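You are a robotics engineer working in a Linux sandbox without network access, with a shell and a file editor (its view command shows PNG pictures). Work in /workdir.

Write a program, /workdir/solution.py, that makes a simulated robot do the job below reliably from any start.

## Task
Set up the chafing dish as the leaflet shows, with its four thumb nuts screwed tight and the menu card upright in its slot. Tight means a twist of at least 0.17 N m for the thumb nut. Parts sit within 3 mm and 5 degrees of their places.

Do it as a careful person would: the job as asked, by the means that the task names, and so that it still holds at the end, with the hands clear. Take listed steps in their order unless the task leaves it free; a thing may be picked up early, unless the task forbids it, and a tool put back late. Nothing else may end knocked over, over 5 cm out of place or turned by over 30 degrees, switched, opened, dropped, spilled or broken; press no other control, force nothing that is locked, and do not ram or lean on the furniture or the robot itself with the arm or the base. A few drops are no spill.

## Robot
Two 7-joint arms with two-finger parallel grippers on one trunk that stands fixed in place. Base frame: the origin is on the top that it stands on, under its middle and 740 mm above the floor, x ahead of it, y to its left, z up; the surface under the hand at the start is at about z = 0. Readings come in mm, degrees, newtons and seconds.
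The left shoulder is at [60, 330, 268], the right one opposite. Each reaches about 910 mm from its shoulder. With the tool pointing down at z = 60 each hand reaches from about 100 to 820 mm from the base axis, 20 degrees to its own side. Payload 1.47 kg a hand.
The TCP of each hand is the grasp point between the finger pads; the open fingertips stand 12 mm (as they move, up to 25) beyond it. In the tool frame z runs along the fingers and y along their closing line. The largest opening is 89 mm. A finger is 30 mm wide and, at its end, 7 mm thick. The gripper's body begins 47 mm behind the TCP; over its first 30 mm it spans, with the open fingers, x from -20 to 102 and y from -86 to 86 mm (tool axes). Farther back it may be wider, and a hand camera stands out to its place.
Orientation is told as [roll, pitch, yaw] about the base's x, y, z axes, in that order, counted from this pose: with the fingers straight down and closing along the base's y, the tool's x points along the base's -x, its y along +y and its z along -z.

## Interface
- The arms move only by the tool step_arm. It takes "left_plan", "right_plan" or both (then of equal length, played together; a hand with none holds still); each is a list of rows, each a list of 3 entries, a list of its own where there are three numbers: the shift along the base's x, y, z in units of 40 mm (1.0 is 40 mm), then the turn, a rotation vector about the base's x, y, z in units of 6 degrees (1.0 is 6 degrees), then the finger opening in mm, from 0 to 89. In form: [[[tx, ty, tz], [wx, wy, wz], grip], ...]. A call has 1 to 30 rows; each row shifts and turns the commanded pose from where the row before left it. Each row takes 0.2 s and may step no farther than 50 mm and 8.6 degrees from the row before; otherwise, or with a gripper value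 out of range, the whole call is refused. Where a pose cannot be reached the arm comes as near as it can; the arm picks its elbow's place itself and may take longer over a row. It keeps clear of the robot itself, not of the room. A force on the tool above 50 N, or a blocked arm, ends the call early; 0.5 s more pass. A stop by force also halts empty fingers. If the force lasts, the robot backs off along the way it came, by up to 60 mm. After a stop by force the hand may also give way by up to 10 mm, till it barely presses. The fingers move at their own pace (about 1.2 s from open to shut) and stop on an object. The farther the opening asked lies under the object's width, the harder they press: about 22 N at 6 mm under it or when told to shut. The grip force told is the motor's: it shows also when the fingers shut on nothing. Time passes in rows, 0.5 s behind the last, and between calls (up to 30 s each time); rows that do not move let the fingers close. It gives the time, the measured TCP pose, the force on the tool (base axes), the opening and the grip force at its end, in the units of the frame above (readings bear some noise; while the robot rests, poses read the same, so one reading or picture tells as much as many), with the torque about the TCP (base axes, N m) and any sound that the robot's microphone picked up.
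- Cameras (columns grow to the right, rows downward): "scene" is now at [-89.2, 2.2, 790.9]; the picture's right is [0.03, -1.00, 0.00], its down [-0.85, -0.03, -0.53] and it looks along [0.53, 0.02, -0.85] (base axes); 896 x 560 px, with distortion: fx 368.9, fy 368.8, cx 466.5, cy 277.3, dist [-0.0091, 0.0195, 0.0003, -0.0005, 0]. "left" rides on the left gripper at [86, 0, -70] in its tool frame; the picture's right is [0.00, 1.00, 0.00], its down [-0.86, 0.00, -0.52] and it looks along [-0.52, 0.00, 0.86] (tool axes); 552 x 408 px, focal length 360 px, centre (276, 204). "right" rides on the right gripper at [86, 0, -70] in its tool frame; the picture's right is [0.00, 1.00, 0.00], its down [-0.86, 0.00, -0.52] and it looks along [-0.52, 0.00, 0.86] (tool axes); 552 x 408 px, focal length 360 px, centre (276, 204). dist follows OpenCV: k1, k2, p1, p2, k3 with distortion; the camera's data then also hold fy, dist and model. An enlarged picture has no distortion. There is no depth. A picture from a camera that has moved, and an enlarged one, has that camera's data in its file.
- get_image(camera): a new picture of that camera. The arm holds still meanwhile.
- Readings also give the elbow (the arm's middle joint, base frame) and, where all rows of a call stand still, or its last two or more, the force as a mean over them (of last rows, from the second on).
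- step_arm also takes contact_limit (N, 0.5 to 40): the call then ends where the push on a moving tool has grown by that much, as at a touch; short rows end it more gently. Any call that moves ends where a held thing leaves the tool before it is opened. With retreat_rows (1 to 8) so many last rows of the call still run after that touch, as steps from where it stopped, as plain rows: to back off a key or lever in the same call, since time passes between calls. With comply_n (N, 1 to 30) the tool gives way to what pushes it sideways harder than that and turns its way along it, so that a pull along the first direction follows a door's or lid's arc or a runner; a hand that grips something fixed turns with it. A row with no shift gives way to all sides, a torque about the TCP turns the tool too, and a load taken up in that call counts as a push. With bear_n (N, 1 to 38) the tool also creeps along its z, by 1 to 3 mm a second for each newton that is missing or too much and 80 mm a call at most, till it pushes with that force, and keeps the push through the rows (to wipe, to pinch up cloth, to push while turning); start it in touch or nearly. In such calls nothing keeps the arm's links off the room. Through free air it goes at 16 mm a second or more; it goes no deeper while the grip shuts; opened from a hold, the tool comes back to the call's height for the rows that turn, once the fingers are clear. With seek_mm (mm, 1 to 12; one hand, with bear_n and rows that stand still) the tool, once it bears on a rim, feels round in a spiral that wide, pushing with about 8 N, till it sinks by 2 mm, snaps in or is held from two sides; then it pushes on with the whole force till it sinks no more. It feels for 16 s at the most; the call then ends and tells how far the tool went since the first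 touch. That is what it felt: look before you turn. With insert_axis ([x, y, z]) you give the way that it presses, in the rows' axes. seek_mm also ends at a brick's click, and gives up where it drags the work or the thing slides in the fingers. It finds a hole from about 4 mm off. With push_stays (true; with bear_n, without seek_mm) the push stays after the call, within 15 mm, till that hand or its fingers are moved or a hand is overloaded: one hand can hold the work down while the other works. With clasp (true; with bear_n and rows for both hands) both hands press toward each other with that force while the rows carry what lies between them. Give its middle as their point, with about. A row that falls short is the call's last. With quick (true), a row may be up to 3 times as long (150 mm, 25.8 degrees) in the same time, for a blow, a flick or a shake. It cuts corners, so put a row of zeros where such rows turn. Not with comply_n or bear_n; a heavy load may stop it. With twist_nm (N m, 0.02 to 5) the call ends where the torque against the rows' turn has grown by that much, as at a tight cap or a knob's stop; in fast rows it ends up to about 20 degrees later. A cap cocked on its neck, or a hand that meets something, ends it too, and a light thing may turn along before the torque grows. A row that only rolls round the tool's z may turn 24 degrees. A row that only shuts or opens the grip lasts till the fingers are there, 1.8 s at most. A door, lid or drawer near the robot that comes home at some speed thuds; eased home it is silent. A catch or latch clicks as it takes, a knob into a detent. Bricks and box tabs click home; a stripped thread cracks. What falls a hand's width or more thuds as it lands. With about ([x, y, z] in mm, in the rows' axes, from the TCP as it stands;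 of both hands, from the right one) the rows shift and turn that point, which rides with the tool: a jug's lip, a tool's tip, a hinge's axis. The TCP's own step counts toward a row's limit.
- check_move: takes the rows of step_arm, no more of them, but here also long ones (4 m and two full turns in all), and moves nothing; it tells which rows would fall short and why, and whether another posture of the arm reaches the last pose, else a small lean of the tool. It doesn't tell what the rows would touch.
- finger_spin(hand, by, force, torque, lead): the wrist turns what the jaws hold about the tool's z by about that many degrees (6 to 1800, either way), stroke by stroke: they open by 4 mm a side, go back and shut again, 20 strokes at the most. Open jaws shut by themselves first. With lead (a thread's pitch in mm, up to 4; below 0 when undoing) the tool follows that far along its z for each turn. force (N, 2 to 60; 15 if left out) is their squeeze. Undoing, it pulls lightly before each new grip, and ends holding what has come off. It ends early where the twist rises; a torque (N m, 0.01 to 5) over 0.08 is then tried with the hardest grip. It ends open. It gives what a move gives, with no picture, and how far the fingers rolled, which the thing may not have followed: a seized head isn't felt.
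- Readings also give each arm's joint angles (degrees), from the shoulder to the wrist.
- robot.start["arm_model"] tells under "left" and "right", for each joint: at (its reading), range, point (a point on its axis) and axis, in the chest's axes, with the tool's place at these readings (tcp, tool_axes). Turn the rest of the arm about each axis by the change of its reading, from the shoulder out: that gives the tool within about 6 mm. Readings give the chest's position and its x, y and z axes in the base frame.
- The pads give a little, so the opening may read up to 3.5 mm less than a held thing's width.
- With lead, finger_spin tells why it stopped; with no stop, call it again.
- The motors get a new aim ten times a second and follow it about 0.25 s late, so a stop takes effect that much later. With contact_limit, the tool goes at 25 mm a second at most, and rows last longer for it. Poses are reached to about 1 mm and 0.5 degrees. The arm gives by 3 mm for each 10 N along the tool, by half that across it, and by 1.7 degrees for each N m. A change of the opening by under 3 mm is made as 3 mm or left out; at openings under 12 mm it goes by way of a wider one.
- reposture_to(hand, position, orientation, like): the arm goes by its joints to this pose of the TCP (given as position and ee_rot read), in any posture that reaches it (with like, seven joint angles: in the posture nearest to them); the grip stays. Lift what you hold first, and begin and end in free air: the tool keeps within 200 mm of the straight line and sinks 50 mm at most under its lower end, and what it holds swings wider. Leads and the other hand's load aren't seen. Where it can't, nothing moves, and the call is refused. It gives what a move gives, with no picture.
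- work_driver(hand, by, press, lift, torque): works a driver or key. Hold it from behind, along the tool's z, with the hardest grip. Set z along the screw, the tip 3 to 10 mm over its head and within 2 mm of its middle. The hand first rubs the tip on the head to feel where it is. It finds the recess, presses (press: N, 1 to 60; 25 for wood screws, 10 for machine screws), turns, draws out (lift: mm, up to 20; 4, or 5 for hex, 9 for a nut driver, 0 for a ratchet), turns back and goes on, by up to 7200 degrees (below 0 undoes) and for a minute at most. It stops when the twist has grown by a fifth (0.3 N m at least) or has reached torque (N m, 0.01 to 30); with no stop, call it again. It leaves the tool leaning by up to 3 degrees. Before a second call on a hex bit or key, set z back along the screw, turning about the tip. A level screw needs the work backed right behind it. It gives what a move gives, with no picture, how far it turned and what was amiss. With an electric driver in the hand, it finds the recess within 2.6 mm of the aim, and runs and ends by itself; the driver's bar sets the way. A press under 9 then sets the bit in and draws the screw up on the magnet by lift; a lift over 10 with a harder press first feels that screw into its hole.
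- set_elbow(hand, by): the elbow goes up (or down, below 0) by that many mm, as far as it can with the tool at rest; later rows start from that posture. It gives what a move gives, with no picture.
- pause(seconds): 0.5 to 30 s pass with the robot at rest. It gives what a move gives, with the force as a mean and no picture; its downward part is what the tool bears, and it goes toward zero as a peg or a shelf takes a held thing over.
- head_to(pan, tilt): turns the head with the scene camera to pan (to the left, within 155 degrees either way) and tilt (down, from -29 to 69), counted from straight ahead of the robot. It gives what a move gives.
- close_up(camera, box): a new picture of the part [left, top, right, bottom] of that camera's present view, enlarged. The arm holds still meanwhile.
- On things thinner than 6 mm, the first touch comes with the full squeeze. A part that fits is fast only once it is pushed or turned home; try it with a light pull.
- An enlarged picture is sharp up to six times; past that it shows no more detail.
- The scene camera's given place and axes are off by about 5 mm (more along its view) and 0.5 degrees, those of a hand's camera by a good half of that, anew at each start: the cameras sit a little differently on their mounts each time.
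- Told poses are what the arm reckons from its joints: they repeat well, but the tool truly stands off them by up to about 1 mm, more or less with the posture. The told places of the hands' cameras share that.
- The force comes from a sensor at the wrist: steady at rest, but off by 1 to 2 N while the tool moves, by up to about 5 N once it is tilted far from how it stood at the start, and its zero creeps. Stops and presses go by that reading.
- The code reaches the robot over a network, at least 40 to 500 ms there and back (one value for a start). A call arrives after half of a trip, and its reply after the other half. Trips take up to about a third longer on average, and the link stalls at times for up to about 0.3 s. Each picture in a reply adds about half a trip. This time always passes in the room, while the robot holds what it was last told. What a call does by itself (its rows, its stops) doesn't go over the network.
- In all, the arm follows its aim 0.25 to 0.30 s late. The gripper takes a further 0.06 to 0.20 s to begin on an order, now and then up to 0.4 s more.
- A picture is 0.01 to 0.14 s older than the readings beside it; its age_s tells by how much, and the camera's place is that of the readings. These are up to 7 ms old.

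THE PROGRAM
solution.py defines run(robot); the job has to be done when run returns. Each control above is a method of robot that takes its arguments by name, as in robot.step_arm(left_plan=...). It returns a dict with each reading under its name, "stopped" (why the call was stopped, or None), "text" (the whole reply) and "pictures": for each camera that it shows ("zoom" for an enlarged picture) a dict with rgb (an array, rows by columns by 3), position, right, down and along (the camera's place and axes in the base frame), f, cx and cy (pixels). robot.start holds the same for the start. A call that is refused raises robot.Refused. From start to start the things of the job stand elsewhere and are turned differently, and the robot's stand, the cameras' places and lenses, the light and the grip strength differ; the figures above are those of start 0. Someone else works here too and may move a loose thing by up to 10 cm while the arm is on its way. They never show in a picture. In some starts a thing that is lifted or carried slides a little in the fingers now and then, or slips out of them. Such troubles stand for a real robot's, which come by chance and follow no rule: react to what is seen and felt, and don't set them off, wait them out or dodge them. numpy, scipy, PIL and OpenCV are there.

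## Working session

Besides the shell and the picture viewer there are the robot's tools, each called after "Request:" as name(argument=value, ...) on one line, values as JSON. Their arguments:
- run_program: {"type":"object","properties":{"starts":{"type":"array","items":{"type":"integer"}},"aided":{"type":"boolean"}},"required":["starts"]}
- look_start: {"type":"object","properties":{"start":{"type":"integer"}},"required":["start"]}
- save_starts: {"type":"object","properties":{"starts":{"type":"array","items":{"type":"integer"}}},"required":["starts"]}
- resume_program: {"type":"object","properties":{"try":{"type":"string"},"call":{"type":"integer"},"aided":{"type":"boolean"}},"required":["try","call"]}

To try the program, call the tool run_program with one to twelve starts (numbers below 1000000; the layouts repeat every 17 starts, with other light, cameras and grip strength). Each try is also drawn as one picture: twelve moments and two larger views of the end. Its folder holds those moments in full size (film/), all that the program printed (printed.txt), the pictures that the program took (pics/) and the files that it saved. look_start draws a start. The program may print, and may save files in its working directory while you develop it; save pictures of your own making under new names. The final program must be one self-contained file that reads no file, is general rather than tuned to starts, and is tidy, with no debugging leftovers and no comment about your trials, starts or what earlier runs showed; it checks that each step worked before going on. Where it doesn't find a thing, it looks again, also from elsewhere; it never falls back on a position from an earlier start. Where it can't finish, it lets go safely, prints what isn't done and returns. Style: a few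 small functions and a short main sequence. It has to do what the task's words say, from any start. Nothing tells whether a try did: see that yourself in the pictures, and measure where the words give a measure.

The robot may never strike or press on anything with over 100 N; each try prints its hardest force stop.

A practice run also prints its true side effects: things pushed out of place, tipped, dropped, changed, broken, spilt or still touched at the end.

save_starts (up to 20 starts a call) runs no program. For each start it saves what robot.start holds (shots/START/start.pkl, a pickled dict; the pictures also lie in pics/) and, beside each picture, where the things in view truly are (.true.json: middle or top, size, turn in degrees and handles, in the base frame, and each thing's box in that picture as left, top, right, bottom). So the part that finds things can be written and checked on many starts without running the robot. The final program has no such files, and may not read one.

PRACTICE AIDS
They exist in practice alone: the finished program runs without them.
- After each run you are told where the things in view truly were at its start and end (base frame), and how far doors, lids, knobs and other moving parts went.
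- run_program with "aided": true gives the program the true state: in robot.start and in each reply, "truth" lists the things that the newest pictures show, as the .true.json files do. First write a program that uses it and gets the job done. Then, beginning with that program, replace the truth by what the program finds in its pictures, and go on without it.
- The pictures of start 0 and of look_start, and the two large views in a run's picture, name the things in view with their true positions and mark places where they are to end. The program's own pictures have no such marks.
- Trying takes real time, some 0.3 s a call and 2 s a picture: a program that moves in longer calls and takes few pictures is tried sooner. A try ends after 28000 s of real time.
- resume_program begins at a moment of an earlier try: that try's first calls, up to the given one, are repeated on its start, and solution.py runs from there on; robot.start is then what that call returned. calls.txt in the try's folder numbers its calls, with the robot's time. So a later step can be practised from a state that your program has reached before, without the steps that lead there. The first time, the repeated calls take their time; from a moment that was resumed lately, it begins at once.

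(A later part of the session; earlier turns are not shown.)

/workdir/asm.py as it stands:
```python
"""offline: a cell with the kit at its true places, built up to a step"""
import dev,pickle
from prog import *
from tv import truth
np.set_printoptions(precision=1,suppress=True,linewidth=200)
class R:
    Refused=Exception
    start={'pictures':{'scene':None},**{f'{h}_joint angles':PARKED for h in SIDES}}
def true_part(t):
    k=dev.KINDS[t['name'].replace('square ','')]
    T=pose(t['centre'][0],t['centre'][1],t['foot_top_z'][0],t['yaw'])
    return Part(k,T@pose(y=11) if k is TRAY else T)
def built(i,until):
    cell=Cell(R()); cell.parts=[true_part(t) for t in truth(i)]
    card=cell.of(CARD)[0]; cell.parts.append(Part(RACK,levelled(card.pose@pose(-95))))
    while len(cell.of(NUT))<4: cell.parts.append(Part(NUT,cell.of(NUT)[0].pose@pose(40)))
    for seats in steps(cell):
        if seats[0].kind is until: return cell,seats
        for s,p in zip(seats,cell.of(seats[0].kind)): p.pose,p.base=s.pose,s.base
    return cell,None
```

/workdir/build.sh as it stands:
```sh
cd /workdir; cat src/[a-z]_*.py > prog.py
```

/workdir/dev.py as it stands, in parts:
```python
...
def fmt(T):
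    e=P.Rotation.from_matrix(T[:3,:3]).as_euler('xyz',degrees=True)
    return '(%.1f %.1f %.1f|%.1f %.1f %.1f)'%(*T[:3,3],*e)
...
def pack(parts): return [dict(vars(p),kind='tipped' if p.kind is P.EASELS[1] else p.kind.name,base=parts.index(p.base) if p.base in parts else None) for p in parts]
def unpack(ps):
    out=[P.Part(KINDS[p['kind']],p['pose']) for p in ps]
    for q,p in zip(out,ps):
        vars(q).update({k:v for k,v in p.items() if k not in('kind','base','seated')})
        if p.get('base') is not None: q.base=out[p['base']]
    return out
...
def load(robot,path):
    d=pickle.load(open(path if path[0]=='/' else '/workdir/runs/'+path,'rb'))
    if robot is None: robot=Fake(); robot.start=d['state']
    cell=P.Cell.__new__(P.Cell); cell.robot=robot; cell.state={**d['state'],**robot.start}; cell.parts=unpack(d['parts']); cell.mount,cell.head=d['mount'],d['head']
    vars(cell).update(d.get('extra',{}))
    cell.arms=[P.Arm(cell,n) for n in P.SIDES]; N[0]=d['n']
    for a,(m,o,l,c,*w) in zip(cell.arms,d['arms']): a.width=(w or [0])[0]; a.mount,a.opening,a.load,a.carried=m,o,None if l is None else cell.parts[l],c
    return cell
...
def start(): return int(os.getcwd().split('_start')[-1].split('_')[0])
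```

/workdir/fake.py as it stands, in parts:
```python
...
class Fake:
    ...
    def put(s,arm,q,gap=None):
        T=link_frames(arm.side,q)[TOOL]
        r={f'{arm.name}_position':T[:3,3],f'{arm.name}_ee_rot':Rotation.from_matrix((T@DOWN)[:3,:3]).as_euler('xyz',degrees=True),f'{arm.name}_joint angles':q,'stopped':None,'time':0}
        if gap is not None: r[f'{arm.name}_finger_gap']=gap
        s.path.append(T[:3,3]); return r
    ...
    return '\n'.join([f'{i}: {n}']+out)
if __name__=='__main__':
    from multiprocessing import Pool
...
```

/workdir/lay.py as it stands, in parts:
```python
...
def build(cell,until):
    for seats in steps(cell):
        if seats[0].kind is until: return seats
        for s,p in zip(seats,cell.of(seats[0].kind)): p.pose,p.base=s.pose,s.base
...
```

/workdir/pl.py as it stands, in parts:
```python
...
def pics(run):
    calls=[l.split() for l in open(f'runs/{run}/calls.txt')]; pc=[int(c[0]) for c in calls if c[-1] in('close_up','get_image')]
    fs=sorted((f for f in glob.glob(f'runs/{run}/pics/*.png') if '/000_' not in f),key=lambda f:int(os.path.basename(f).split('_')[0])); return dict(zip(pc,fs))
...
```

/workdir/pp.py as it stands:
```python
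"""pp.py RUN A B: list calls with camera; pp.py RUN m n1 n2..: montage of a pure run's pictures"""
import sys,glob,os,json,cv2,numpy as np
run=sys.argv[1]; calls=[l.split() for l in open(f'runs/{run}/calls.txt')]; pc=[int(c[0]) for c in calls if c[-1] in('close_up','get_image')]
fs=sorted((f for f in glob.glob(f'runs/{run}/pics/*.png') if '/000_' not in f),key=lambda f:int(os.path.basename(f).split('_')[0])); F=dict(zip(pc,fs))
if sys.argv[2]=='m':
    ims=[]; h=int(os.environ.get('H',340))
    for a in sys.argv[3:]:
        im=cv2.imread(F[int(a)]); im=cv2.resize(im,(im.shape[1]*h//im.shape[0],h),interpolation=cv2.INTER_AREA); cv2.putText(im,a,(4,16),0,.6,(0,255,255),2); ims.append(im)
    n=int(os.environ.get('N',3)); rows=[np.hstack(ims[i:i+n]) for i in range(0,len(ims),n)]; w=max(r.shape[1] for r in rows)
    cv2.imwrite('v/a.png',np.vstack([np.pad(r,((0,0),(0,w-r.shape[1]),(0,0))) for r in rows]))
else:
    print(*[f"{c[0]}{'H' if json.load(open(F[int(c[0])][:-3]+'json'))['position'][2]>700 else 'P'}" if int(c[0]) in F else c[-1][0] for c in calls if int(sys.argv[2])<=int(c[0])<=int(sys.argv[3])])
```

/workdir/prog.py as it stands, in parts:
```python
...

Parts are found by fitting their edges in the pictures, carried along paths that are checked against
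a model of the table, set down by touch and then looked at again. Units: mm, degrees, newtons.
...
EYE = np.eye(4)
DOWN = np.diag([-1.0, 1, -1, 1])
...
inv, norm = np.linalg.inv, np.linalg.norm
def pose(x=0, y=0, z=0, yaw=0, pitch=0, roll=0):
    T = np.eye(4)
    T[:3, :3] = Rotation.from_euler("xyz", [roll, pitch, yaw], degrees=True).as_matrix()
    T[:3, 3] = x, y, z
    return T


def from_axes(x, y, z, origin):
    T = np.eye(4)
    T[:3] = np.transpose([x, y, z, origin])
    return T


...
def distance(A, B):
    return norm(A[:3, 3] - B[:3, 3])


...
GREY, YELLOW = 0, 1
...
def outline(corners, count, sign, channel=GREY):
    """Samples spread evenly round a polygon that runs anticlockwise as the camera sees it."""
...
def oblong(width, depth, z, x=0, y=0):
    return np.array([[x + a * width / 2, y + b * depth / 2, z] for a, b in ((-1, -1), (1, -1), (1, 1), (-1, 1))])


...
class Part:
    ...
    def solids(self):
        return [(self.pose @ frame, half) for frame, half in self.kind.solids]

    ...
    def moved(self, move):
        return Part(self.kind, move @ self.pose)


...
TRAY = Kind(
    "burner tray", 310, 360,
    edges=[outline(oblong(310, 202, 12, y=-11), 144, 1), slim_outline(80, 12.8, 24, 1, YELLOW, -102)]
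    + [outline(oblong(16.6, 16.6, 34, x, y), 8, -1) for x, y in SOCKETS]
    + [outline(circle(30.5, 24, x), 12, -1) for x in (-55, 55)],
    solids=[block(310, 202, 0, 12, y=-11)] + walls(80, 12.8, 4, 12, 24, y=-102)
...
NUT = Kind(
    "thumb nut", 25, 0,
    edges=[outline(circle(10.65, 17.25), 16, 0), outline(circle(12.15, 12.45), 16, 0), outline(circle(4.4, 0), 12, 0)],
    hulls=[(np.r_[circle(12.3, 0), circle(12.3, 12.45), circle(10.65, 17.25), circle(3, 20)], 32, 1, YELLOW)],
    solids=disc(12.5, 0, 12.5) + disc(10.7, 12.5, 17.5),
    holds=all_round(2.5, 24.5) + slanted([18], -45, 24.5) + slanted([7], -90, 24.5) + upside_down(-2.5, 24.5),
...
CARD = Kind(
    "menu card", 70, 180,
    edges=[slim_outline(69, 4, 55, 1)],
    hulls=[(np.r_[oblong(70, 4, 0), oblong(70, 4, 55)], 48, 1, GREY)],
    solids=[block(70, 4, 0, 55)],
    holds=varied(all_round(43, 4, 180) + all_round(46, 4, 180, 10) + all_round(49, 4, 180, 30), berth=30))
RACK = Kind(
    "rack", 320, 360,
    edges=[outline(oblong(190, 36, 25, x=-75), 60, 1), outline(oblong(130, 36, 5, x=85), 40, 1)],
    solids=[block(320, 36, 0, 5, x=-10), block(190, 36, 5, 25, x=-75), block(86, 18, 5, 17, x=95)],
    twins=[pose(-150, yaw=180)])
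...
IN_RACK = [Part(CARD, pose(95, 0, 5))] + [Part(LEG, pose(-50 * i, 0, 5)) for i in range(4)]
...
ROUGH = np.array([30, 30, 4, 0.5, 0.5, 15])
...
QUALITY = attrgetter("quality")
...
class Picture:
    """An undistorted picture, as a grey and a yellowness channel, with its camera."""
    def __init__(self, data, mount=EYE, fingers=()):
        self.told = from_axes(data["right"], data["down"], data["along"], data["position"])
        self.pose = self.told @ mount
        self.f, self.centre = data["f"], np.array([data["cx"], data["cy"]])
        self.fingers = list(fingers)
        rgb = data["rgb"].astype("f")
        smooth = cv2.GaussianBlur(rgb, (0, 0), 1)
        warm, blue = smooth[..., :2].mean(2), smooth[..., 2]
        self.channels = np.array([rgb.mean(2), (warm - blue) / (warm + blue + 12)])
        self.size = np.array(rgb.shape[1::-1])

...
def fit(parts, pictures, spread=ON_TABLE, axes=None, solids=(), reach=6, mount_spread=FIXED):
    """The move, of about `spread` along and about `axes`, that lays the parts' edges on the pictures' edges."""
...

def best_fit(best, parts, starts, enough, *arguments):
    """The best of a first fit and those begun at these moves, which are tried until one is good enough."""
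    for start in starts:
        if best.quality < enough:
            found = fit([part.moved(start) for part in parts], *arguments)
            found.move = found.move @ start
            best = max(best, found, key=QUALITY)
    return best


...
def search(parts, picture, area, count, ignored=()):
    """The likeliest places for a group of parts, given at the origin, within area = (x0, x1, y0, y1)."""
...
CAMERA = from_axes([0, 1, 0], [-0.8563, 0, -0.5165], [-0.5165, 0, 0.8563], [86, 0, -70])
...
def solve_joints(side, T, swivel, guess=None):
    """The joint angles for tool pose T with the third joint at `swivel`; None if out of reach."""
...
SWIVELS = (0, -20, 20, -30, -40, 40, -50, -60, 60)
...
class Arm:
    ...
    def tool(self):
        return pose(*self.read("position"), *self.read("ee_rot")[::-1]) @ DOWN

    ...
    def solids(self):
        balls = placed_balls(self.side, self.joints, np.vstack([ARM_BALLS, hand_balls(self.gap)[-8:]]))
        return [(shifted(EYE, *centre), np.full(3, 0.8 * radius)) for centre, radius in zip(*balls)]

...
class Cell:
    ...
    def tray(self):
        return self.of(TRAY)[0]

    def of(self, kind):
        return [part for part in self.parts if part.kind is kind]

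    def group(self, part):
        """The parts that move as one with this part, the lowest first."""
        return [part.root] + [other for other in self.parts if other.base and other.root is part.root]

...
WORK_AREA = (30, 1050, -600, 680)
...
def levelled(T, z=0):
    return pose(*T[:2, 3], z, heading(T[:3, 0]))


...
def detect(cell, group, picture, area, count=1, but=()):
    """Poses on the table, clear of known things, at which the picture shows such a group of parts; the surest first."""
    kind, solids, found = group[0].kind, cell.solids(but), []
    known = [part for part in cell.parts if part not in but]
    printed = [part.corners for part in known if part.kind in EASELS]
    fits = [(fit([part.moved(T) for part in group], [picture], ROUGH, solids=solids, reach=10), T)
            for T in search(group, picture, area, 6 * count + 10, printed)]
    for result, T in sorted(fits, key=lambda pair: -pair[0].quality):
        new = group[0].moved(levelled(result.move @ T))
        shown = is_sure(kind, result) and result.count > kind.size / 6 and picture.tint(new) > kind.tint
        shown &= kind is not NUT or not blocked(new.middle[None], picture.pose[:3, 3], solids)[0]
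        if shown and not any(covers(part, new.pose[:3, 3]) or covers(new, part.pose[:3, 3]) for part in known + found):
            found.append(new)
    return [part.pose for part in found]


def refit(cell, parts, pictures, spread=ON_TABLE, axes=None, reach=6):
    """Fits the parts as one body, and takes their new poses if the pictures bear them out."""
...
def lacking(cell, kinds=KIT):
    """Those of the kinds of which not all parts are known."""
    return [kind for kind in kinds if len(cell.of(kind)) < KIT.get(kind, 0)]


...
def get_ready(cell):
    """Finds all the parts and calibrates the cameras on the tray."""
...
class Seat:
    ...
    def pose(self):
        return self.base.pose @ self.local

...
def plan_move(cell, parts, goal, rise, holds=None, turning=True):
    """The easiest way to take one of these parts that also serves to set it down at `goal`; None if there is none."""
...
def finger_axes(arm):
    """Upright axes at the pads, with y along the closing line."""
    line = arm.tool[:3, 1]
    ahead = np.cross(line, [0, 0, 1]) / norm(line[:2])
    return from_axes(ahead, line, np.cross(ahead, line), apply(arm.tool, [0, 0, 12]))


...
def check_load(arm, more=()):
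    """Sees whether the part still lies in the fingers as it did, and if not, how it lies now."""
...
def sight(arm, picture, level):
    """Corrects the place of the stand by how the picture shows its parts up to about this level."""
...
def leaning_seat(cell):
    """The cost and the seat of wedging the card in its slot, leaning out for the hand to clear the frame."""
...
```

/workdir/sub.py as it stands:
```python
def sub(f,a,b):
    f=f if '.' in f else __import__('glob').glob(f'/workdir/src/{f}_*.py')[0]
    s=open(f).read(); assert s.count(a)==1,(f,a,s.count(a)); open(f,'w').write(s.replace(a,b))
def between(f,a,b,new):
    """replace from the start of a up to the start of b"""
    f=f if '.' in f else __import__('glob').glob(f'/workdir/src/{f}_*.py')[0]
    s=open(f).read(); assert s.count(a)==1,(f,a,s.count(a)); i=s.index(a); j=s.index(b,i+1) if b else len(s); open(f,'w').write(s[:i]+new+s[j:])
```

```bash
cd /workdir && cat > rp.py <<'E'
"""replays get_ready of a pure run on its recorded pictures"""
import dev,fake,pl,lay,json,sys,pickle,os
import prog as P
from prog import *
dev.SAVE[0]=False
def data(f):
    d=json.load(open(f[:-3]+'json')); d['rgb']=cv2.imread(f)[:,:,::-1].copy(); return d
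class Replay(fake.Fake):
    def __init__(s,cell,run): super().__init__(cell); s.queue=list(pl.pics(run).items()); s.width=0
    def head_to(s,**k): return {}
    def get_image(s,camera): return {'pictures':{'scene':data(s.queue.pop(0)[1])}}
    def close_up(s,camera,box):
        while True:
            n,f=s.queue.pop(0); d=data(f)
            if (d['position'][2]>700)==(camera=='scene'): break
            print('   skip',n)
        dev.N[0]=n; return {'pictures':{'zoom':d}}
def ready(run,fresh=False):
    f=f'runs/{run}/ready.pkl'; k=int(run.split('start')[1])
    cell=lay.load(k%17)
    if fresh or not os.path.exists(f):
        cell.parts=[]; cell.robot=Replay(cell,run)
        P.get_ready(cell)
        pickle.dump((dev.pack(cell.parts),cell.mount,[a.mount for a in cell.arms],cell.head),open(f,'wb'))
    parts,cell.mount,m,cell.head=pickle.load(open(f,'rb')); cell.parts=dev.unpack(parts)
    for a,x in zip(cell.arms,m): a.mount=x
    return cell
if __name__=='__main__':
    dev.log=lambda *a:print(*a) if os.environ.get('V') else None
    for run in sys.argv[1:]:
        try:
            cell=ready(run,True); print(run,dev.N[0],dev.fmt(cell.tray.pose),dev.fmt(cell.of(RACK)[0].pose),[dev.fmt(a.mount) for a in cell.arms],flush=True)
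        except Exception as e: print(run,'EXC',repr(e))
E
export OMP_NUM_THREADS=1; time (python rp.py 049_start268 & V=1 python rp.py 049_start264 | cut -c1-200 | grep -v "fit burner"; wait)
```

```text
049_start268 48 (540.9 93.5 0.0|0.0 0.0 84.0) (712.6 107.9 0.0|0.0 0.0 88.9) ['(-0.2 -1.6 1.1|-0.2 -0.1 -0.4)', '(-0.6 -2.3 -1.8|0.0 0.1 0.1)']
   detect leaflet [  30 1050 -600  680] ['(393.1 -383.6 0.0|0.0 0.0 140.8)'] 4.0s
   detect leaflet [  30 1050 -600  680] [] 3.8s
   detect burner tray [  30 1050 -600  680] ['(524.8 -96.5 0.0|0.0 0.0 128.4)'] 4.5s
   detect rack [  30 1050 -600  680] ['(665.1 68.7 0.0|0.0 0.0 131.2)'] 8.8s
   detect pan frame [  30 1050 -600  680] ['(892.5 -255.7 0.0|0.0 0.0 139.0)', '(769.1 -405.5 0.0|0.0 0.0 138.3)'] 2.6s
   detect water pan [  30 1050 -600  680] ['(717.2 -380.5 0.0|0.0 0.0 138.3)'] 1.9s
   detect food dish [  30 1050 -600  680] ['(282.7 27.7 0.0|0.0 0.0 47.9)', '(100.8 78.9 0.0|0.0 0.0 42.6)'] 3.5s
   detect dish lid [  30 1050 -600  680] ['(392.2 126.2 0.0|0.0 0.0 45.6)', '(229.8 221.7 0.0|0.0 0.0 37.7)'] 2.8s
   detect fuel can [  30 1050 -600  680] ['(442.1 290.4 0.0|0.0 0.0 -0.0)', '(301.6 353.6 0.0|0.0 0.0 -0.0)'] 0.7s
   detect thumb nut [  30 1050 -600  680] ['(491.9 153.3 0.0|0.0 0.0 -0.8)', '(418.3 227.1 0.0|0.0 0.0 -0.8)', '(530.7 200.3 0.0|0.0 0.0 0.0)', '(495.1 247.4 0.0|0.0 0.0 0.0)'] 1.2s
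   fit thumb nut 1 OK q0.55 n61 (493.1 152.9 -0.0|0.0 0.0 -0.8) d [ 1.2 -0.5 -0. ] [0. 0. 0.]  0.0s
   fit thumb nut 1 OK q0.55 n59 (418.7 226.0 -0.0|-0.0 -0.0 -0.8) d [ 0.5 -1.1 -0. ] [0. 0. 0.]  0.0s
   fit thumb nut 1 OK q0.56 n60 (533.2 200.9 -0.0|0.0 -0.0 0.0) d [ 2.5  0.6 -0. ] [0. 0. 0.]  0.0s
   fit thumb nut 1 OK q0.52 n59 (493.4 245.7 -0.0|0.0 0.0 0.0) d [-1.7 -1.7 -0. ] [0. 0. 0.]  0.0s
   detect leaflet [  30 1050 -600  680] ['(387.1 -396.4 0.0|0.0 0.0 140.5)'] 4.8s
   detect leaflet [  30 1050 -600  680] [] 3.9s
   detect rack [  30 1050 -600  680] ['(660.3 54.7 0.0|0.0 0.0 130.9)'] 9.2s
   detect pan frame [  30 1050 -600  680] ['(886.8 -271.2 0.0|0.0 0.0 138.6)'] 2.7s
   detect water pan [  30 1050 -600  680] ['(711.1 -395.1 0.0|0.0 0.0 137.9)'] 1.9s
   detect food dish [  30 1050 -600  680] ['(278.6 16.0 0.0|0.0 0.0 47.6)', '(97.3 68.6 0.0|0.0 0.0 42.3)'] 3.6s
   detect dish lid [  30 1050 -600  680] ['(388.1 113.5 0.0|0.0 0.0 45.5)', '(226.6 209.9 0.0|0.0 0.0 37.4)'] 2.9s
   detect fuel can [  30 1050 -600  680] ['(437.8 276.7 0.0|0.0 0.0 -0.0)', '(298.0 340.3 0.0|0.0 0.0 -0.0)'] 0.7s
   detect thumb nut [  30 1050 -600  680] ['(411.7 213.0 0.0|0.0 0.0 0.0)', '(485.1 139.6 0.0|0.0 0.0 1.1)', '(520.2 182.4 0.0|0.0 0.0 0.0)', '(487.9 232.6 0.0|0.0 0.0 0.0)'] 1.2s
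   fit thumb nut 1 OK q0.59 n60 (412.3 212.8 0.0|0.0 0.0 0.0) d [ 0.6 -0.2  0. ] [0. 0. 0.]  0.0s
   fit thumb nut 1 OK q0.58 n61 (486.2 139.2 -0.0|0.0 0.0 1.1) d [ 1.1 -0.4 -0. ] [0. 0. 0.]  0.0s
   fit thumb nut 1 OK q0.43 n60 (521.3 183.4 0.0|-0.0 -0.0 0.0) d [1.2 1.  0. ] [0. 0. 0.]  0.0s
   fit thumb nut 1 OK q0.56 n59 (486.6 231.0 0.0|0.0 0.0 0.0) d [-1.4 -1.5  0. ] [0. 0. 0.]  0.0s
049_start264 46 (519.8 -109.8 0.0|0.0 0.0 128.1) (660.3 54.7 0.0|0.0 0.0 130.9) ['(1.3 0.8 4.2|0.1 -0.2 -0.2)', '(1.3 -1.8 -1.1|-0.1 -0.3 -0.1)']
real	1m7.515s
user	2m10.784s
sys	0m1.162s
```

```bash
cd /workdir && export OMP_NUM_THREADS=1; python -c "
import lay,dev
from prog import *
c=lay.load(9); print(dev.fmt(c.of(RACK)[0].pose), dev.fmt(c.of(CARD)[0].pose), dev.fmt(c.tray.pose))
"; python pp.py 049_start264 40 330; cat runs/049_start264/printed.txt
```

```text
(661.3 55.3 0.0|0.0 0.0 131.0) (599.0 127.0 5.0|0.0 0.0 131.0) (519.3 -108.8 0.0|0.0 0.0 128.0)
s 41H 42H 43H 44H 45H 46H 47H 48H r s 51P s 53P s s 56P s r r r 61P 62P 63H s 65P 66P 67H s s s s s 73P 74H r s 77H 78H r s 81P s 83P s s s r s 89H 90H r r 93P r 95P r r 98P r s r s 103P s 105P s s 108P s r 111P 112P 113H s 115P 116P 117H s s s s s 123P 124H r s 127H r s 130P s 132P s s 135P s r r 139P 140P 141H s 143P 144P 145H s s s s s s s s s 155P 156H r s 159H r s 162P s 164P s s 167P s r r r 172P 173P 174H s 176P 177P 178H s s s s s s s s s 188P 189H r s 192H r s 195P s 197P s s 200P s r r 204P 205P 206H s 208P 209P 210H s s s s s s s s s s s 222P 223H r s 226H r s 229P s 231P s s 234P s r r 238P 239P 240H s 242P 243P 244H s s s s s s s 252P 253H r r s 257H r 259P r s 262H 263H r r 266P r r 269P r s r 273P r s 276P s 278P s s 281P s r r r r r r r r 291P 292P 293H s r 296P r r 299P r r s 303P 304P 305H s s s s s s s s r 315P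 316H r s 319H 320H 321H r r 324P r r 327P r 329P r
Trying again: the fuel can is not where it should be
Trying again: the pan frame is not where it should be
Trying again: the water pan is not where it should be
Trying again: the dish lid is not where it should be
Trying again: no menu card can be brought to its place
Trying again: the menu card can't be found
Trying again: the menu card can't be found
Trying again: the menu card can't be found
Trying again: the menu card can't be found
Trying again: the menu card can't be found
Trying again: the menu card can't be found
Giving up: the menu card doesn't get into its place
Not in place: menu card
```

```bash
cd /workdir && export OMP_NUM_THREADS=1; python pp.py 049_start264 329 620; N=4 H=280 python pp.py 049_start264 m 78 90 262 263 319 320 321 324 327 329
```

```text
329P r s 332H r r 335P r 337P r r 340P r s 343H r r 346P r 348P r r 351P r s 354H r r 357P r r 360P r r 363P r s 366H r r 369P r 371P r r 374P r s r r s 380P s 382P s s 385P s r r 389P 390P s 392P 393P s s f s s f s s f s s s 406P 407P r s 410H r s 413P s 415P s s 418P s r r 422P 423P s 425P 426P s s f s s f s s f s s s 439P 440P r s 443H r s 446P s 448P s s 451P s r r r 456P 457P s 459P 460P s s s s s s f s s f s s f s s s 477P 478P r s 481H r s 484P s 486P s s 489P s r r r 494P 495P s 497P 498P s s f s s f s s f s s s 511P 512P r r s 516H r 518P r s 521P s 523P s s s s 528P s s s r s 534H 535H r 537P r 539P r r 542P r r s r 547P r s 550P s 552P s s s s 557P s r r r 562P 563P 564H s 566P 567P 568H s s s s s s s s r 578P 579H r s 582H r s 585P s 587P s s 590P s r r r 595P 596P 597H s 599P 600P 601H s s s s s s s s s r 612P 613H r s 616H r r s 620P
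```

View /workdir/v/a.png

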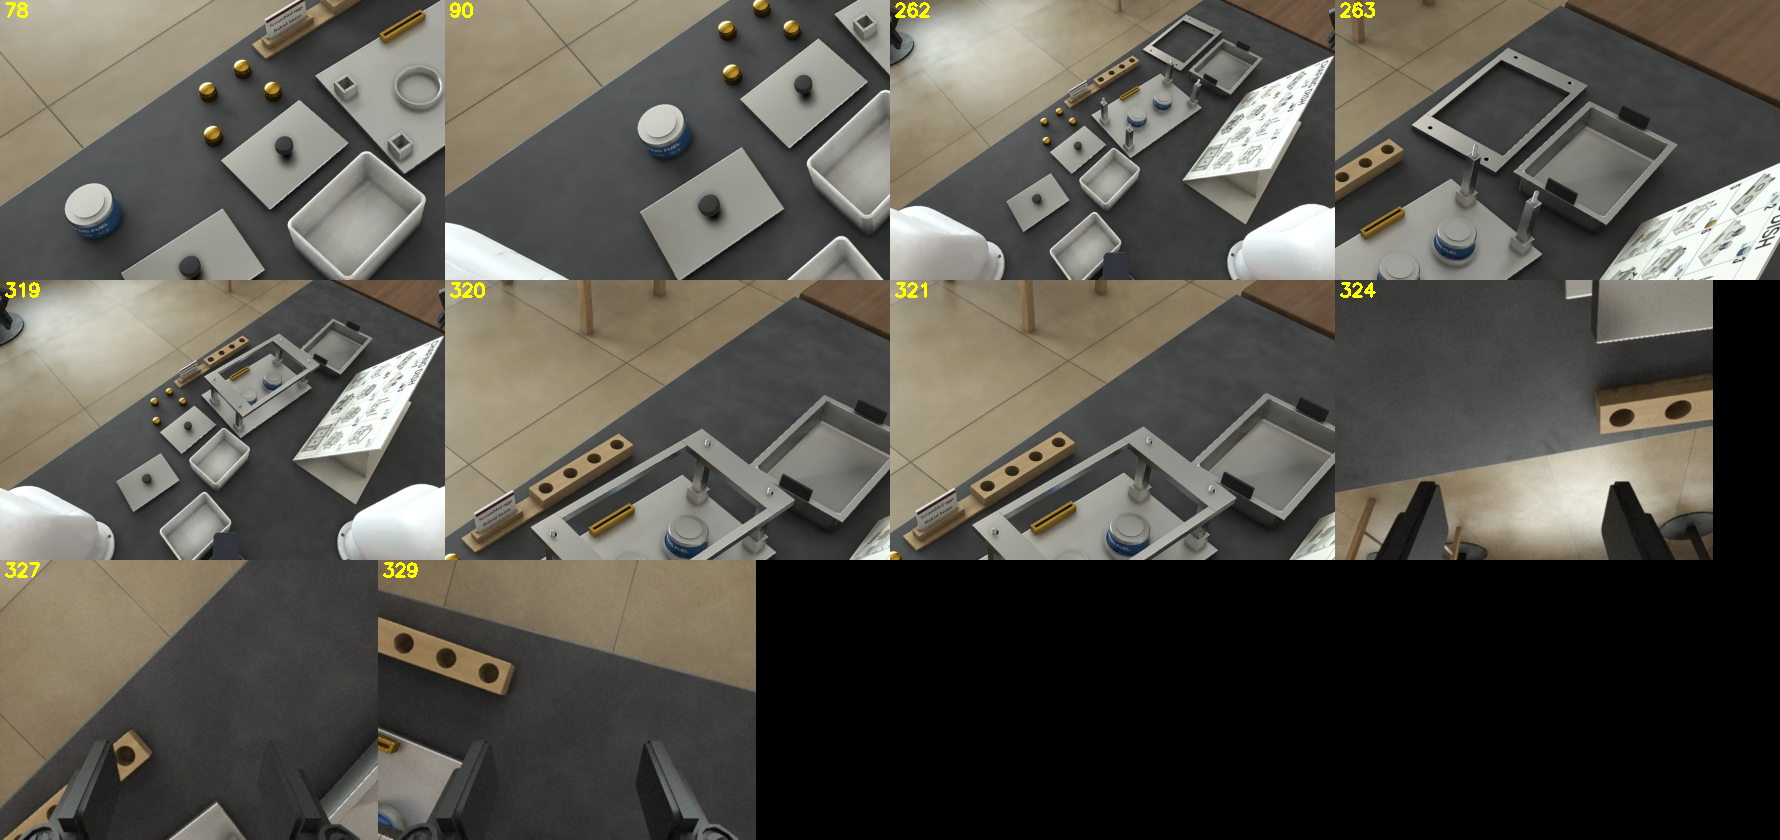

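```bash
cd /workdir && export OMP_NUM_THREADS=1; ls -d runs/04[579]_* | sed 's/runs\///' | grep -v -e 049_start264 -e 049_start268 > /tmp/rl.txt; wc -l /tmp/rl.txt; df -h . | tail -1
cat > rp2.py <<'E'
import rp,dev,sys,prog as P
dev.log=lambda *a:None
_c=P.complete
def complete(cell,kinds):
    if kinds==[P.TRAY]:
        kit=dict(P.KIT); P.lacking.__defaults__=({P.TRAY:1},)
        try: _c(cell,kinds)
        finally: P.lacking.__defaults__=(kit,)
P.complete=complete
import builtins; rp.print=lambda *a:None
for run in sys.argv[1:]:
    try:
        cell=rp.ready(run,True); print(run,dev.N[0],dev.fmt(cell.tray.pose),flush=True)
    except Exception as e: print(run,'EXC',repr(e))
E
time (cat /tmp/rl.txt | xargs -P2 -n4 python rp2.py)
```

```text
32 /tmp/rl.txt
/dev/vda        252G   37G   45G  45% /
045_start229 41 (558.6 -94.7 0.0|0.0 0.0 140.5)
045_start225 41 (549.6 -94.3 0.0|0.0 0.0 139.2)
045_start226 43 (532.1 113.5 0.0|0.0 0.0 91.2)
045_start230 41 (519.1 -107.9 0.0|0.0 0.0 127.9)
045_start227 41 (530.1 -101.6 0.0|0.0 0.0 133.6)
045_start231 41 (566.2 -97.9 0.0|0.0 0.0 134.4)
045_start228 41 (522.8 -103.7 0.0|0.0 0.0 136.7)
045_start232 41 (531.2 -105.3 0.0|0.0 0.0 133.4)
045_start233 41 (523.4 -118.1 0.0|0.0 0.0 144.0)
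047_start248 41 (565.5 -97.8 0.0|0.0 0.0 134.4)
045_start234 43 (539.7 94.2 0.0|0.0 0.0 84.1)
047_start249 41 (531.5 -105.4 0.0|0.0 0.0 133.6)
045_start235 41 (529.0 -125.1 0.0|0.0 0.0 130.7)
047_start250 41 (525.3 -119.5 0.0|0.0 0.0 144.0)
047_start251 42 (541.2 93.2 0.0|0.0 0.0 84.1)
045_start236 EXC IndexError('pop from empty list')
047_start252 41 (529.2 -124.7 0.0|0.0 0.0 131.0)
047_start256 43 (555.1 108.2 0.0|0.0 0.0 88.2)
047_start257 41 (514.1 -98.1 0.0|0.0 0.0 134.4)
047_start253 EXC IndexError('pop from empty list')
047_start254 41 (543.0 -88.1 0.0|0.0 0.0 139.7)
047_start258 41 (515.7 -125.2 0.0|0.0 0.0 132.2)
047_start255 41 (517.7 -126.5 0.0|0.0 0.0 138.1)
047_start259 42 (549.1 -94.4 0.0|0.0 0.0 139.0)
049_start260 43 (532.3 113.3 0.0|0.0 0.0 91.3)
049_start265 41 (566.3 -98.0 0.0|0.0 0.0 134.4)
049_start261 41 (530.3 -101.6 0.0|0.0 0.0 133.6)
049_start266 41 (530.6 -105.0 0.0|0.0 0.0 133.7)
049_start262 41 (522.9 -103.0 0.0|0.0 0.0 136.5)
049_start267 41 (523.6 -119.9 0.0|0.0 0.0 143.9)
049_start263 41 (558.6 -94.6 0.0|0.0 0.0 140.6)
049_start269 41 (529.1 -124.2 0.0|0.0 0.0 130.9)
real	5m23.125s
user	10m34.027s
sys	0m4.271s
```

```bash
cd /workdir && cat > t11.py <<'E'
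import rp,dev,pl,lay,glob,json,sys
import prog as P
from prog import *
dev.log=lambda *a:None
def heads(run): return [n for n,f in pl.pics(run).items() if 30<n<60 and json.load(open(f[:-3]+'json'))['position'][2]>700]
E0=list(RACK.edges)
V={'grey':E0,'lowY':[E0[0],outline(oblong(130,36,5,x=85),40,1,YELLOW)],'allY':[outline(oblong(190,36,25,x=-75),60,1,YELLOW),outline(oblong(130,36,5,x=85),40,1,YELLOW)]}
def one(run):
    cell=rp.ready(run); k=int(run.split('start')[1])%17; true=lay.load(k).of(RACK)[0].pose
    cell.parts=[p for p in cell.parts if p.kind in [TRAY]+EASELS]
    p=Picture(rp.data(pl.pics(run)[heads(run)[1]]),cell.mount); out=f'{run} L{k:2d}'
    for name,e in V.items():
        RACK.edges=e; group=[Part(RACK,EYE)]+IN_RACK; solids=cell.solids(); good,bad=[0],[0]
        for T in search(group,p,WORK_AREA,16,[q.corners for q in cell.parts if q.kind in EASELS]):
            r=fit([q.moved(T) for q in group],[p],ROUGH,solids=solids,reach=10)
            (good if distance(r.move@T,true)<12 else bad).append(r.quality)
        out+=f' | {name} {max(good):.2f} n{sum(g>max(bad) for g in good)} bad {max(bad):.2f}'
    return out
if __name__=='__main__':
    from multiprocessing import Pool
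    for l in Pool(2).imap(one,[f.split('/')[1] for f in sorted(glob.glob('runs/04[79]*/ready.pkl'))]): print(l,flush=True)
E
export OMP_NUM_THREADS=1; time python t11.py
```

```text
047_start248 L10 | grey 0.87 n2 bad 0.70 | lowY 0.81 n2 bad 0.70 | allY 0.74 n3 bad 0.62
047_start249 L11 | grey 0.90 n6 bad 0.78 | lowY 0.84 n6 bad 0.77 | allY 0.77 n4 bad 0.69
047_start250 L12 | grey 0.92 n2 bad 0.82 | lowY 0.85 n2 bad 0.82 | allY 0.80 n3 bad 0.68
047_start251 L13 | grey 0.79 n3 bad 0.55 | lowY 0.76 n6 bad 0.51 | allY 0.70 n3 bad 0.50
047_start252 L14 | grey 0.90 n3 bad 0.74 | lowY 0.88 n4 bad 0.74 | allY 0.76 n2 bad 0.66
047_start254 L16 | grey 0.92 n3 bad 0.74 | lowY 0.85 n3 bad 0.73 | allY 0.77 n3 bad 0.64
047_start255 L 0 | grey 0.93 n2 bad 0.78 | lowY 0.86 n2 bad 0.77 | allY 0.79 n1 bad 0.66
047_start256 L 1 | grey 0.81 n2 bad 0.69 | lowY 0.74 n1 bad 0.68 | allY 0.56 n0 bad 0.56
047_start257 L 2 | grey 0.75 n2 bad 0.66 | lowY 0.70 n2 bad 0.65 | allY 0.64 n1 bad 0.56
047_start258 L 3 | grey 0.88 n2 bad 0.72 | lowY 0.82 n3 bad 0.72 | allY 0.74 n2 bad 0.64
047_start259 L 4 | grey 0.90 n3 bad 0.74 | lowY 0.82 n3 bad 0.72 | allY 0.76 n1 bad 0.63
049_start260 L 5 | grey 0.80 n3 bad 0.62 | lowY 0.75 n3 bad 0.62 | allY 0.69 n3 bad 0.58
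049_start261 L 6 | grey 0.91 n2 bad 0.71 | lowY 0.84 n4 bad 0.71 | allY 0.74 n2 bad 0.64
049_start262 L 7 | grey 0.92 n4 bad 0.76 | lowY 0.84 n3 bad 0.75 | allY 0.77 n0 bad 0.78
049_start263 L 8 | grey 0.91 n2 bad 0.74 | lowY 0.85 n2 bad 0.73 | allY 0.43 n0 bad 0.66
049_start264 L 9 | grey 0.86 n1 bad 0.72 | lowY 0.80 n1 bad 0.71 | allY 0.58 n2 bad 0.52
049_start265 L10 | grey 0.93 n3 bad 0.72 | lowY 0.84 n3 bad 0.72 | allY 0.79 n1 bad 0.65
049_start266 L11 | grey 0.91 n3 bad 0.80 | lowY 0.84 n3 bad 0.80 | allY 0.78 n2 bad 0.71
049_start267 L12 | grey 0.88 n2 bad 0.69 | lowY 0.83 n4 bad 0.76 | allY 0.76 n1 bad 0.65
049_start268 L13 | grey 0.74 n4 bad 0.47 | lowY 0.66 n2 bad 0.54 | allY 0.56 n3 bad 0.49
049_start269 L14 | grey 0.85 n2 bad 0.67 | lowY 0.78 n2 bad 0.68 | allY 0.71 n1 bad 0.59
real	3m37.218s
user	6m52.017s
sys	0m1.381s
```

```bash
cd /workdir && rm -rf src_ctx16 && cp -r src src_ctx16 && cat > /tmp/e1.py <<'E'
from sub import *
sub('f','''    fits = [(fit([part.moved(T) for part in group], [picture], ROUGH, solids=solids, reach=10), T)
            for T in search(group, picture, area, 6 * count + 10, printed)]
    for result, T in sorted(fits, key=lambda pair: -pair[0].quality):
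        new = group[0].moved(levelled(result.move @ T))
''','''    starts, fits = search(group, picture, area, 6 * count + 10, printed), []
    for _ in range(3 if kind.twins else 1):
        fits += [fit_from(T, group, [picture], ROUGH, None, solids, 10) for T in starts]
        fits.sort(key=QUALITY, reverse=True)
        starts = [levelled(result.move) @ twin for result in fits[:3] for twin in [EYE] + kind.twins]
    for result in fits:
        new = group[0].moved(levelled(result.move))
''')
sub('c','''def best_fit(best, parts, starts, enough, *arguments):
''','''def fit_from(start, parts, *arguments):
    """The fit that begins at this move."""
    found = fit([part.moved(start) for part in parts], *arguments)
    return replace(found, move=found.move @ start)


def best_fit(best, parts, starts, enough, *arguments):
''')
sub('c','''            found = fit([part.moved(start) for part in parts], *arguments)
            found.move = found.move @ start
            best = max(best, found, key=QUALITY)
''','''            best = max(best, fit_from(start, parts, *arguments), key=QUALITY)
''')
E
PYTHONPATH=. python /tmp/e1.py; grep -n "twins" src/*.py
```

```text
src/b_parts.py:78:    twins: list = field(default_factory=list)       # poses in which it looks nearly the same
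src/b_parts.py:213:    drags=both_ways(0, 0, 14, 90, 56), twins=[pose(y=-22, yaw=180)])
src/b_parts.py:230:    twins=[pose(yaw=30), pose(yaw=60), pose(z=100, roll=180)], topples=120)
src/b_parts.py:248:    twins=[pose(z=20, roll=180)], topples=180, tint=0.33)
src/b_parts.py:280:    twins=[pose(-150, yaw=180)])
src/c_vision.py:224:    return [pose(x, y, 0, yaw) @ twin for x, y, yaw in best for twin in [EYE] + kind.twins]
src/c_vision.py:255:    return [T @ twin for T in best for twin in [EYE] + kind.twins]
src/c_vision.py:263:            for tilt, yaw in ways if tilt % 180 or not yaw for twin in [EYE] + kind.twins]
src/f_finding.py:50:    for _ in range(3 if kind.twins else 1):
src/f_finding.py:53:        starts = [levelled(result.move) @ twin for result in fits[:3] for twin in [EYE] + kind.twins]
src/f_finding.py:177:        best = likeliest(cell, part, [best[1] @ twin for twin in [EYE] + kind.twins] + tumbled(kind, best[1]), views)
src/g_handling.py:184:    twin = Part(NUT, nut.pose @ NUT.twins[0])
```

```bash
cd /workdir && cat > /tmp/e2.py <<'E'
from sub import *
sub('f','3 if kind.twins else 1','3 if kind in (TRAY, RACK) else 1')
E
PYTHONPATH=. python /tmp/e2.py; sh build.sh; cat > t12.py <<'E'
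import rp,dev,pl,lay,glob,json,sys,re
import prog as P
from prog import *
dev.log=lambda *a:None
def letters(run):
    F=pl.pics(run); calls=[l.split() for l in open(f'runs/{run}/calls.txt')]
    return ' '+''.join(('H' if json.load(open(F[int(c[0])][:-3]+'json'))['position'][2]>700 else 'P') if int(c[0]) in F else c[-1][0] for c in calls)
def place(arm,d,gap):
    T=from_axes(d['right'],d['down'],d['along'],d['position'])@inv(CAMERA)
    q=next((q for s in SWIVELS if (q:=solve_joints(arm.side,T,s)) is not None),None)
    arm.cell.state.update({f'{arm.name}_position':T[:3,3],f'{arm.name}_ee_rot':Rotation.from_matrix((T@DOWN)[:3,:3]).as_euler('xyz',degrees=True),f'{arm.name}_finger_gap':gap})
    if q is not None: arm.cell.state[f'{arm.name}_joint angles']=q
def scene(run):
    """cell, arm, and the call numbers of the card's two hover looks"""
    c0=rp.ready(run); k=int(run.split('start')[1])%17; F=pl.pics(run); L=letters(run)
    m=list(re.finditer('ssPsr+(PPH)s+(PPH)',L))[-1]; g,a,b=m.start()+2,m.start(1),m.start(2)
    cell=lay.load(k); cell.mount,cell.head=c0.mount,c0.head; cell.tray.pose=c0.tray.pose@pose(y=38*(k in(1,5,13)))
    while len(cell.of(NUT))<4: cell.parts.append(Part(NUT,EYE))
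    lay.build(cell,CARD); card=cell.of(CARD)[0]; d=rp.data(F[g]); best=None
    if norm((np.array(d['position'])-card.middle))>260: return None
    seat=leaning_seat(cell)[1]; plan=plan_move(cell,[card],seat.pose,seat.rise); arm=plan.arm
    arm.mount=c0.arms[cell.arms.index(arm)].mount; place(arm,d,4)
    arm.carried=inv(arm.tool)@card.pose; arm.carried[1,3]=0; card.pose=arm.tool@arm.carried
    s=refit(cell,[card],[Picture(d,arm.mount,arm.fingers)],[2,2,.01,.5,.05,2],finger_axes(arm),4)
    arm.load,arm.carried,card.base,arm.width=card,inv(arm.tool)@card.pose,None,4
    return cell,arm,a,b,s.quality if s else 0,F
def one(run):
    r=scene(run)
    if not r: return run+' no card'
    cell,arm,a,b,q,F=r; out=f'{run} L{int(run.split("start")[1])%17:2d} {arm.name[0]} grip q{q:.2f}'; first=arm.carried
    for n in (a,b):
        d=rp.data(F[n+1]); place(arm,d,4); arm.load.pose=arm.tool@arm.carried
        arm.look=lambda *x:Picture(d,arm.mount,arm.fingers); cell.look=lambda *x:Picture(rp.data(F[n+2]),cell.mount,[s for a in cell.arms for s in a.solids+a.fingers])
        try: P.sight(arm,Picture(rp.data(F[n]),arm.mount,arm.fingers),20)
        except Trouble: out+=' nosight'
        del dev.LAST[1:]
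        try: P.check_load(arm)
        except Trouble as e: out+=' TROUBLE'
        fs=dev.LAST[2:]
        out+=f' | #{n} as-is {fs[0].quality:.2f} n{fs[0].count} fits{len(fs)} best {max(f.quality for f in fs):.2f} {dev.fmt(inv(first)@arm.carried)}'
    return out
if __name__=='__main__':
    from multiprocessing import Pool
    for l in Pool(2).imap(one,sys.argv[1:] or [f.split('/')[1] for f in sorted(glob.glob('runs/04[579]*/ready.pkl'))]): print(l,flush=True)
E
export OMP_NUM_THREADS=1; time python t12.py
```

```text
045_start225 L 4 l grip q0.62 nosight | #744 as-is 0.89 n78 fits2 best 0.89 (0.0 -0.0 -0.0|0.0 0.0 0.0) nosight | #748 as-is 0.75 n12 fits2 best 0.85 (0.2 -0.2 0.4|-0.0 -0.2 0.3)
045_start226 L 5 l grip q0.81 nosight | #635 as-is 0.72 n112 fits16 best 0.72 (0.0 -0.0 0.0|0.0 0.0 0.0) nosight | #639 as-is 0.42 n84 fits16 best 0.69 (-7.2 1.6 -39.9|1.2 3.9 1.4)
045_start227 L 6 l grip q0.81 | #817 as-is 0.91 n118 fits2 best 0.91 (-0.0 0.0 0.0|-0.0 -0.0 -0.0) | #821 as-is 0.93 n87 fits2 best 0.93 (-0.0 0.0 0.0|0.0 -0.0 -0.0)
045_start228 L 7 l grip q0.57 | #658 as-is 0.82 n117 fits2 best 0.90 (-1.0 -0.2 0.9|-0.3 0.6 0.1) | #662 as-is 0.97 n88 fits2 best 0.97 (-1.0 -0.2 0.9|-0.3 0.5 0.1)
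045_start229 L 8 l grip q0.80 nosight | #841 as-is 0.87 n91 fits2 best 0.87 (-0.0 -0.0 0.0|0.0 -0.0 -0.0) nosight | #845 as-is 0.97 n36 fits2 best 0.97 (-0.0 0.0 0.0|-0.0 -0.0 0.0)
045_start230 no card
045_start231 no card
045_start232 no card
045_start233 L12 l grip q0.70 | #760 as-is 0.83 n117 fits2 best 0.90 (0.6 -0.2 1.2|-0.3 0.4 -0.0) | #764 as-is 0.98 n91 fits2 best 0.98 (0.6 -0.2 1.2|-0.3 0.4 -0.0)
045_start234 L13 l grip q0.56 | #736 as-is 0.35 n93 fits2 best 0.73 (2.7 0.1 -0.6|0.2 -0.4 -0.1) | #740 as-is 0.29 n58 fits2 best 0.86 (1.7 -0.6 2.3|-0.5 0.1 -0.2)
045_start235 L14 l grip q0.64 | #609 as-is 0.46 n118 fits2 best 0.81 (-2.1 -0.0 1.3|-0.1 0.9 0.1) | #613 as-is 0.91 n87 fits2 best 0.91 (-2.1 -0.0 1.3|-0.1 0.9 0.1)
047_start248 L10 l grip q0.70 nosight | #735 as-is 0.75 n91 fits2 best 0.85 (-0.6 0.4 0.5|0.4 -0.5 0.0) nosight | #739 as-is 0.97 n27 fits2 best 0.97 (-0.6 0.4 0.5|0.4 -0.5 0.0)
047_start249 no card
047_start250 L12 l grip q0.83 | #717 as-is 0.67 n112 fits2 best 0.84 (-3.6 0.3 0.7|0.2 1.0 0.4) | #721 as-is 0.89 n87 fits2 best 0.89 (-3.6 0.3 0.7|0.2 1.0 0.4)
047_start251 L13 l grip q0.69 | #716 as-is 0.95 n102 fits2 best 0.95 (0.0 0.0 -0.0|-0.0 0.0 0.0) | #720 as-is 0.94 n72 fits2 best 0.96 (-1.1 0.2 0.9|0.2 1.3 -0.1)
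047_start252 L14 l grip q0.81 | #707 as-is 0.89 n118 fits2 best 0.90 (-1.0 -0.3 1.2|-0.3 0.6 -0.2) | #711 as-is 1.00 n87 fits1 best 1.00 (-1.0 -0.3 1.2|-0.3 0.6 -0.2)
047_start254 L16 l grip q0.70 | #768 as-is 0.84 n114 fits2 best 0.87 (-0.2 -0.1 1.0|-0.2 0.1 -0.0) | #772 as-is 0.76 n87 fits2 best 0.76 (-0.2 -0.1 0.9|-0.2 0.1 -0.0)
047_start255 L 0 l grip q0.00 | #647 as-is 0.49 n112 fits2 best 0.80 (-2.0 -0.2 0.0|-0.2 0.5 0.4) | #651 as-is 0.81 n81 fits2 best 0.81 (-2.0 -0.2 0.0|-0.2 0.5 0.4)
047_start256 no card
047_start257 L 2 l grip q0.83 nosight | #887 as-is 0.90 n91 fits2 best 0.90 (-0.0 -0.0 0.0|0.0 -0.0 -0.0) nosight TROUBLE | #891 as-is 0.10 n0 fits16 best 0.10 (-0.0 -0.0 0.0|0.0 -0.0 -0.0)
047_start258 L 3 l grip q0.70 nosight | #753 as-is 0.87 n89 fits2 best 0.87 (0.0 0.0 0.0|-0.0 0.0 -0.0) nosight TROUBLE | #757 as-is 0.10 n0 fits16 best 0.10 (0.0 0.0 0.0|-0.0 0.0 -0.0)
047_start259 L 4 l grip q0.83 nosight | #759 as-is 0.95 n91 fits2 best 0.95 (0.0 0.0 0.0|-0.0 -0.0 -0.0) nosight TROUBLE | #763 as-is 0.10 n0 fits16 best 0.50 (0.0 0.0 0.0|-0.0 -0.0 -0.0)
049_start260 L 5 l grip q0.69 nosight | #711 as-is 0.41 n129 fits2 best 0.78 (1.2 -0.0 2.2|0.0 -0.2 0.2) nosight | #715 as-is 0.23 n89 fits15 best 0.72 (-4.6 -2.5 -38.3|-1.3 8.9 0.6)
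049_start261 L 6 l grip q0.76 | #674 as-is 0.67 n120 fits2 best 0.86 (-0.8 0.9 -0.3|0.9 -0.4 0.0) | #678 as-is 0.97 n87 fits2 best 0.97 (-0.8 0.9 -0.3|0.9 -0.4 0.0)
049_start262 L 7 l grip q0.78 | #697 as-is 0.60 n111 fits2 best 0.79 (0.1 -0.6 0.9|-0.8 1.2 -0.4) | #701 as-is 0.88 n84 fits2 best 0.88 (0.1 -0.6 0.9|-0.8 1.2 -0.4)
049_start263 L 8 l grip q0.82 nosight | #685 as-is 0.93 n90 fits2 best 0.93 (0.0 0.0 0.0|-0.0 0.0 -0.0) nosight | #689 as-is 0.97 n35 fits2 best 0.97 (0.0 0.0 0.0|-0.0 0.0 -0.0)
049_start264 L 9 l grip q0.00 | #695 as-is 0.29 n72 fits16 best 0.51 (3.1 0.0 -23.3|-9.7 -1.1 2.7) | #699 as-is 0.30 n72 fits16 best 0.58 (4.1 -5.5 -3.1|-18.4 -3.5 2.7)
049_start265 L10 l grip q0.70 nosight | #740 as-is 0.64 n90 fits2 best 0.88 (0.2 -0.2 1.8|-0.2 -0.6 -0.2) nosight TROUBLE | #744 as-is 0.10 n0 fits16 best 0.10 (0.2 -0.2 1.8|-0.2 -0.6 -0.2)
049_start266 L11 l grip q0.57 | #716 as-is 0.84 n120 fits2 best 0.84 (-0.0 0.0 0.0|-0.0 -0.0 -0.0) | #720 as-is 0.73 n89 fits2 best 0.88 (0.2 -0.4 1.0|-0.5 -0.5 -0.2)
049_start267 L12 l grip q0.67 | #750 as-is 0.45 n102 fits2 best 0.83 (-2.4 0.3 0.2|0.2 0.8 0.0) | #754 as-is 0.77 n76 fits2 best 0.79 (-2.6 0.4 -0.2|0.3 0.9 -0.1)
049_start268 L13 l grip q0.00 | #690 as-is 0.16 n105 fits2 best 0.80 (-3.2 -0.6 -0.3|-0.9 0.3 -0.2) | #694 as-is 0.64 n72 fits16 best 0.68 (-17.3 0.2 -24.9|-0.3 8.7 0.6)
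049_start269 L14 l grip q0.59 | #675 as-is 0.74 n120 fits2 best 0.74 (-0.0 0.0 -0.0|-0.0 -0.0 0.0) | #679 as-is 0.46 n89 fits3 best 0.76 (2.7 0.6 -0.2|0.3 -3.6 0.7)
real	0m32.674s
user	0m58.775s
sys	0m0.537s
```

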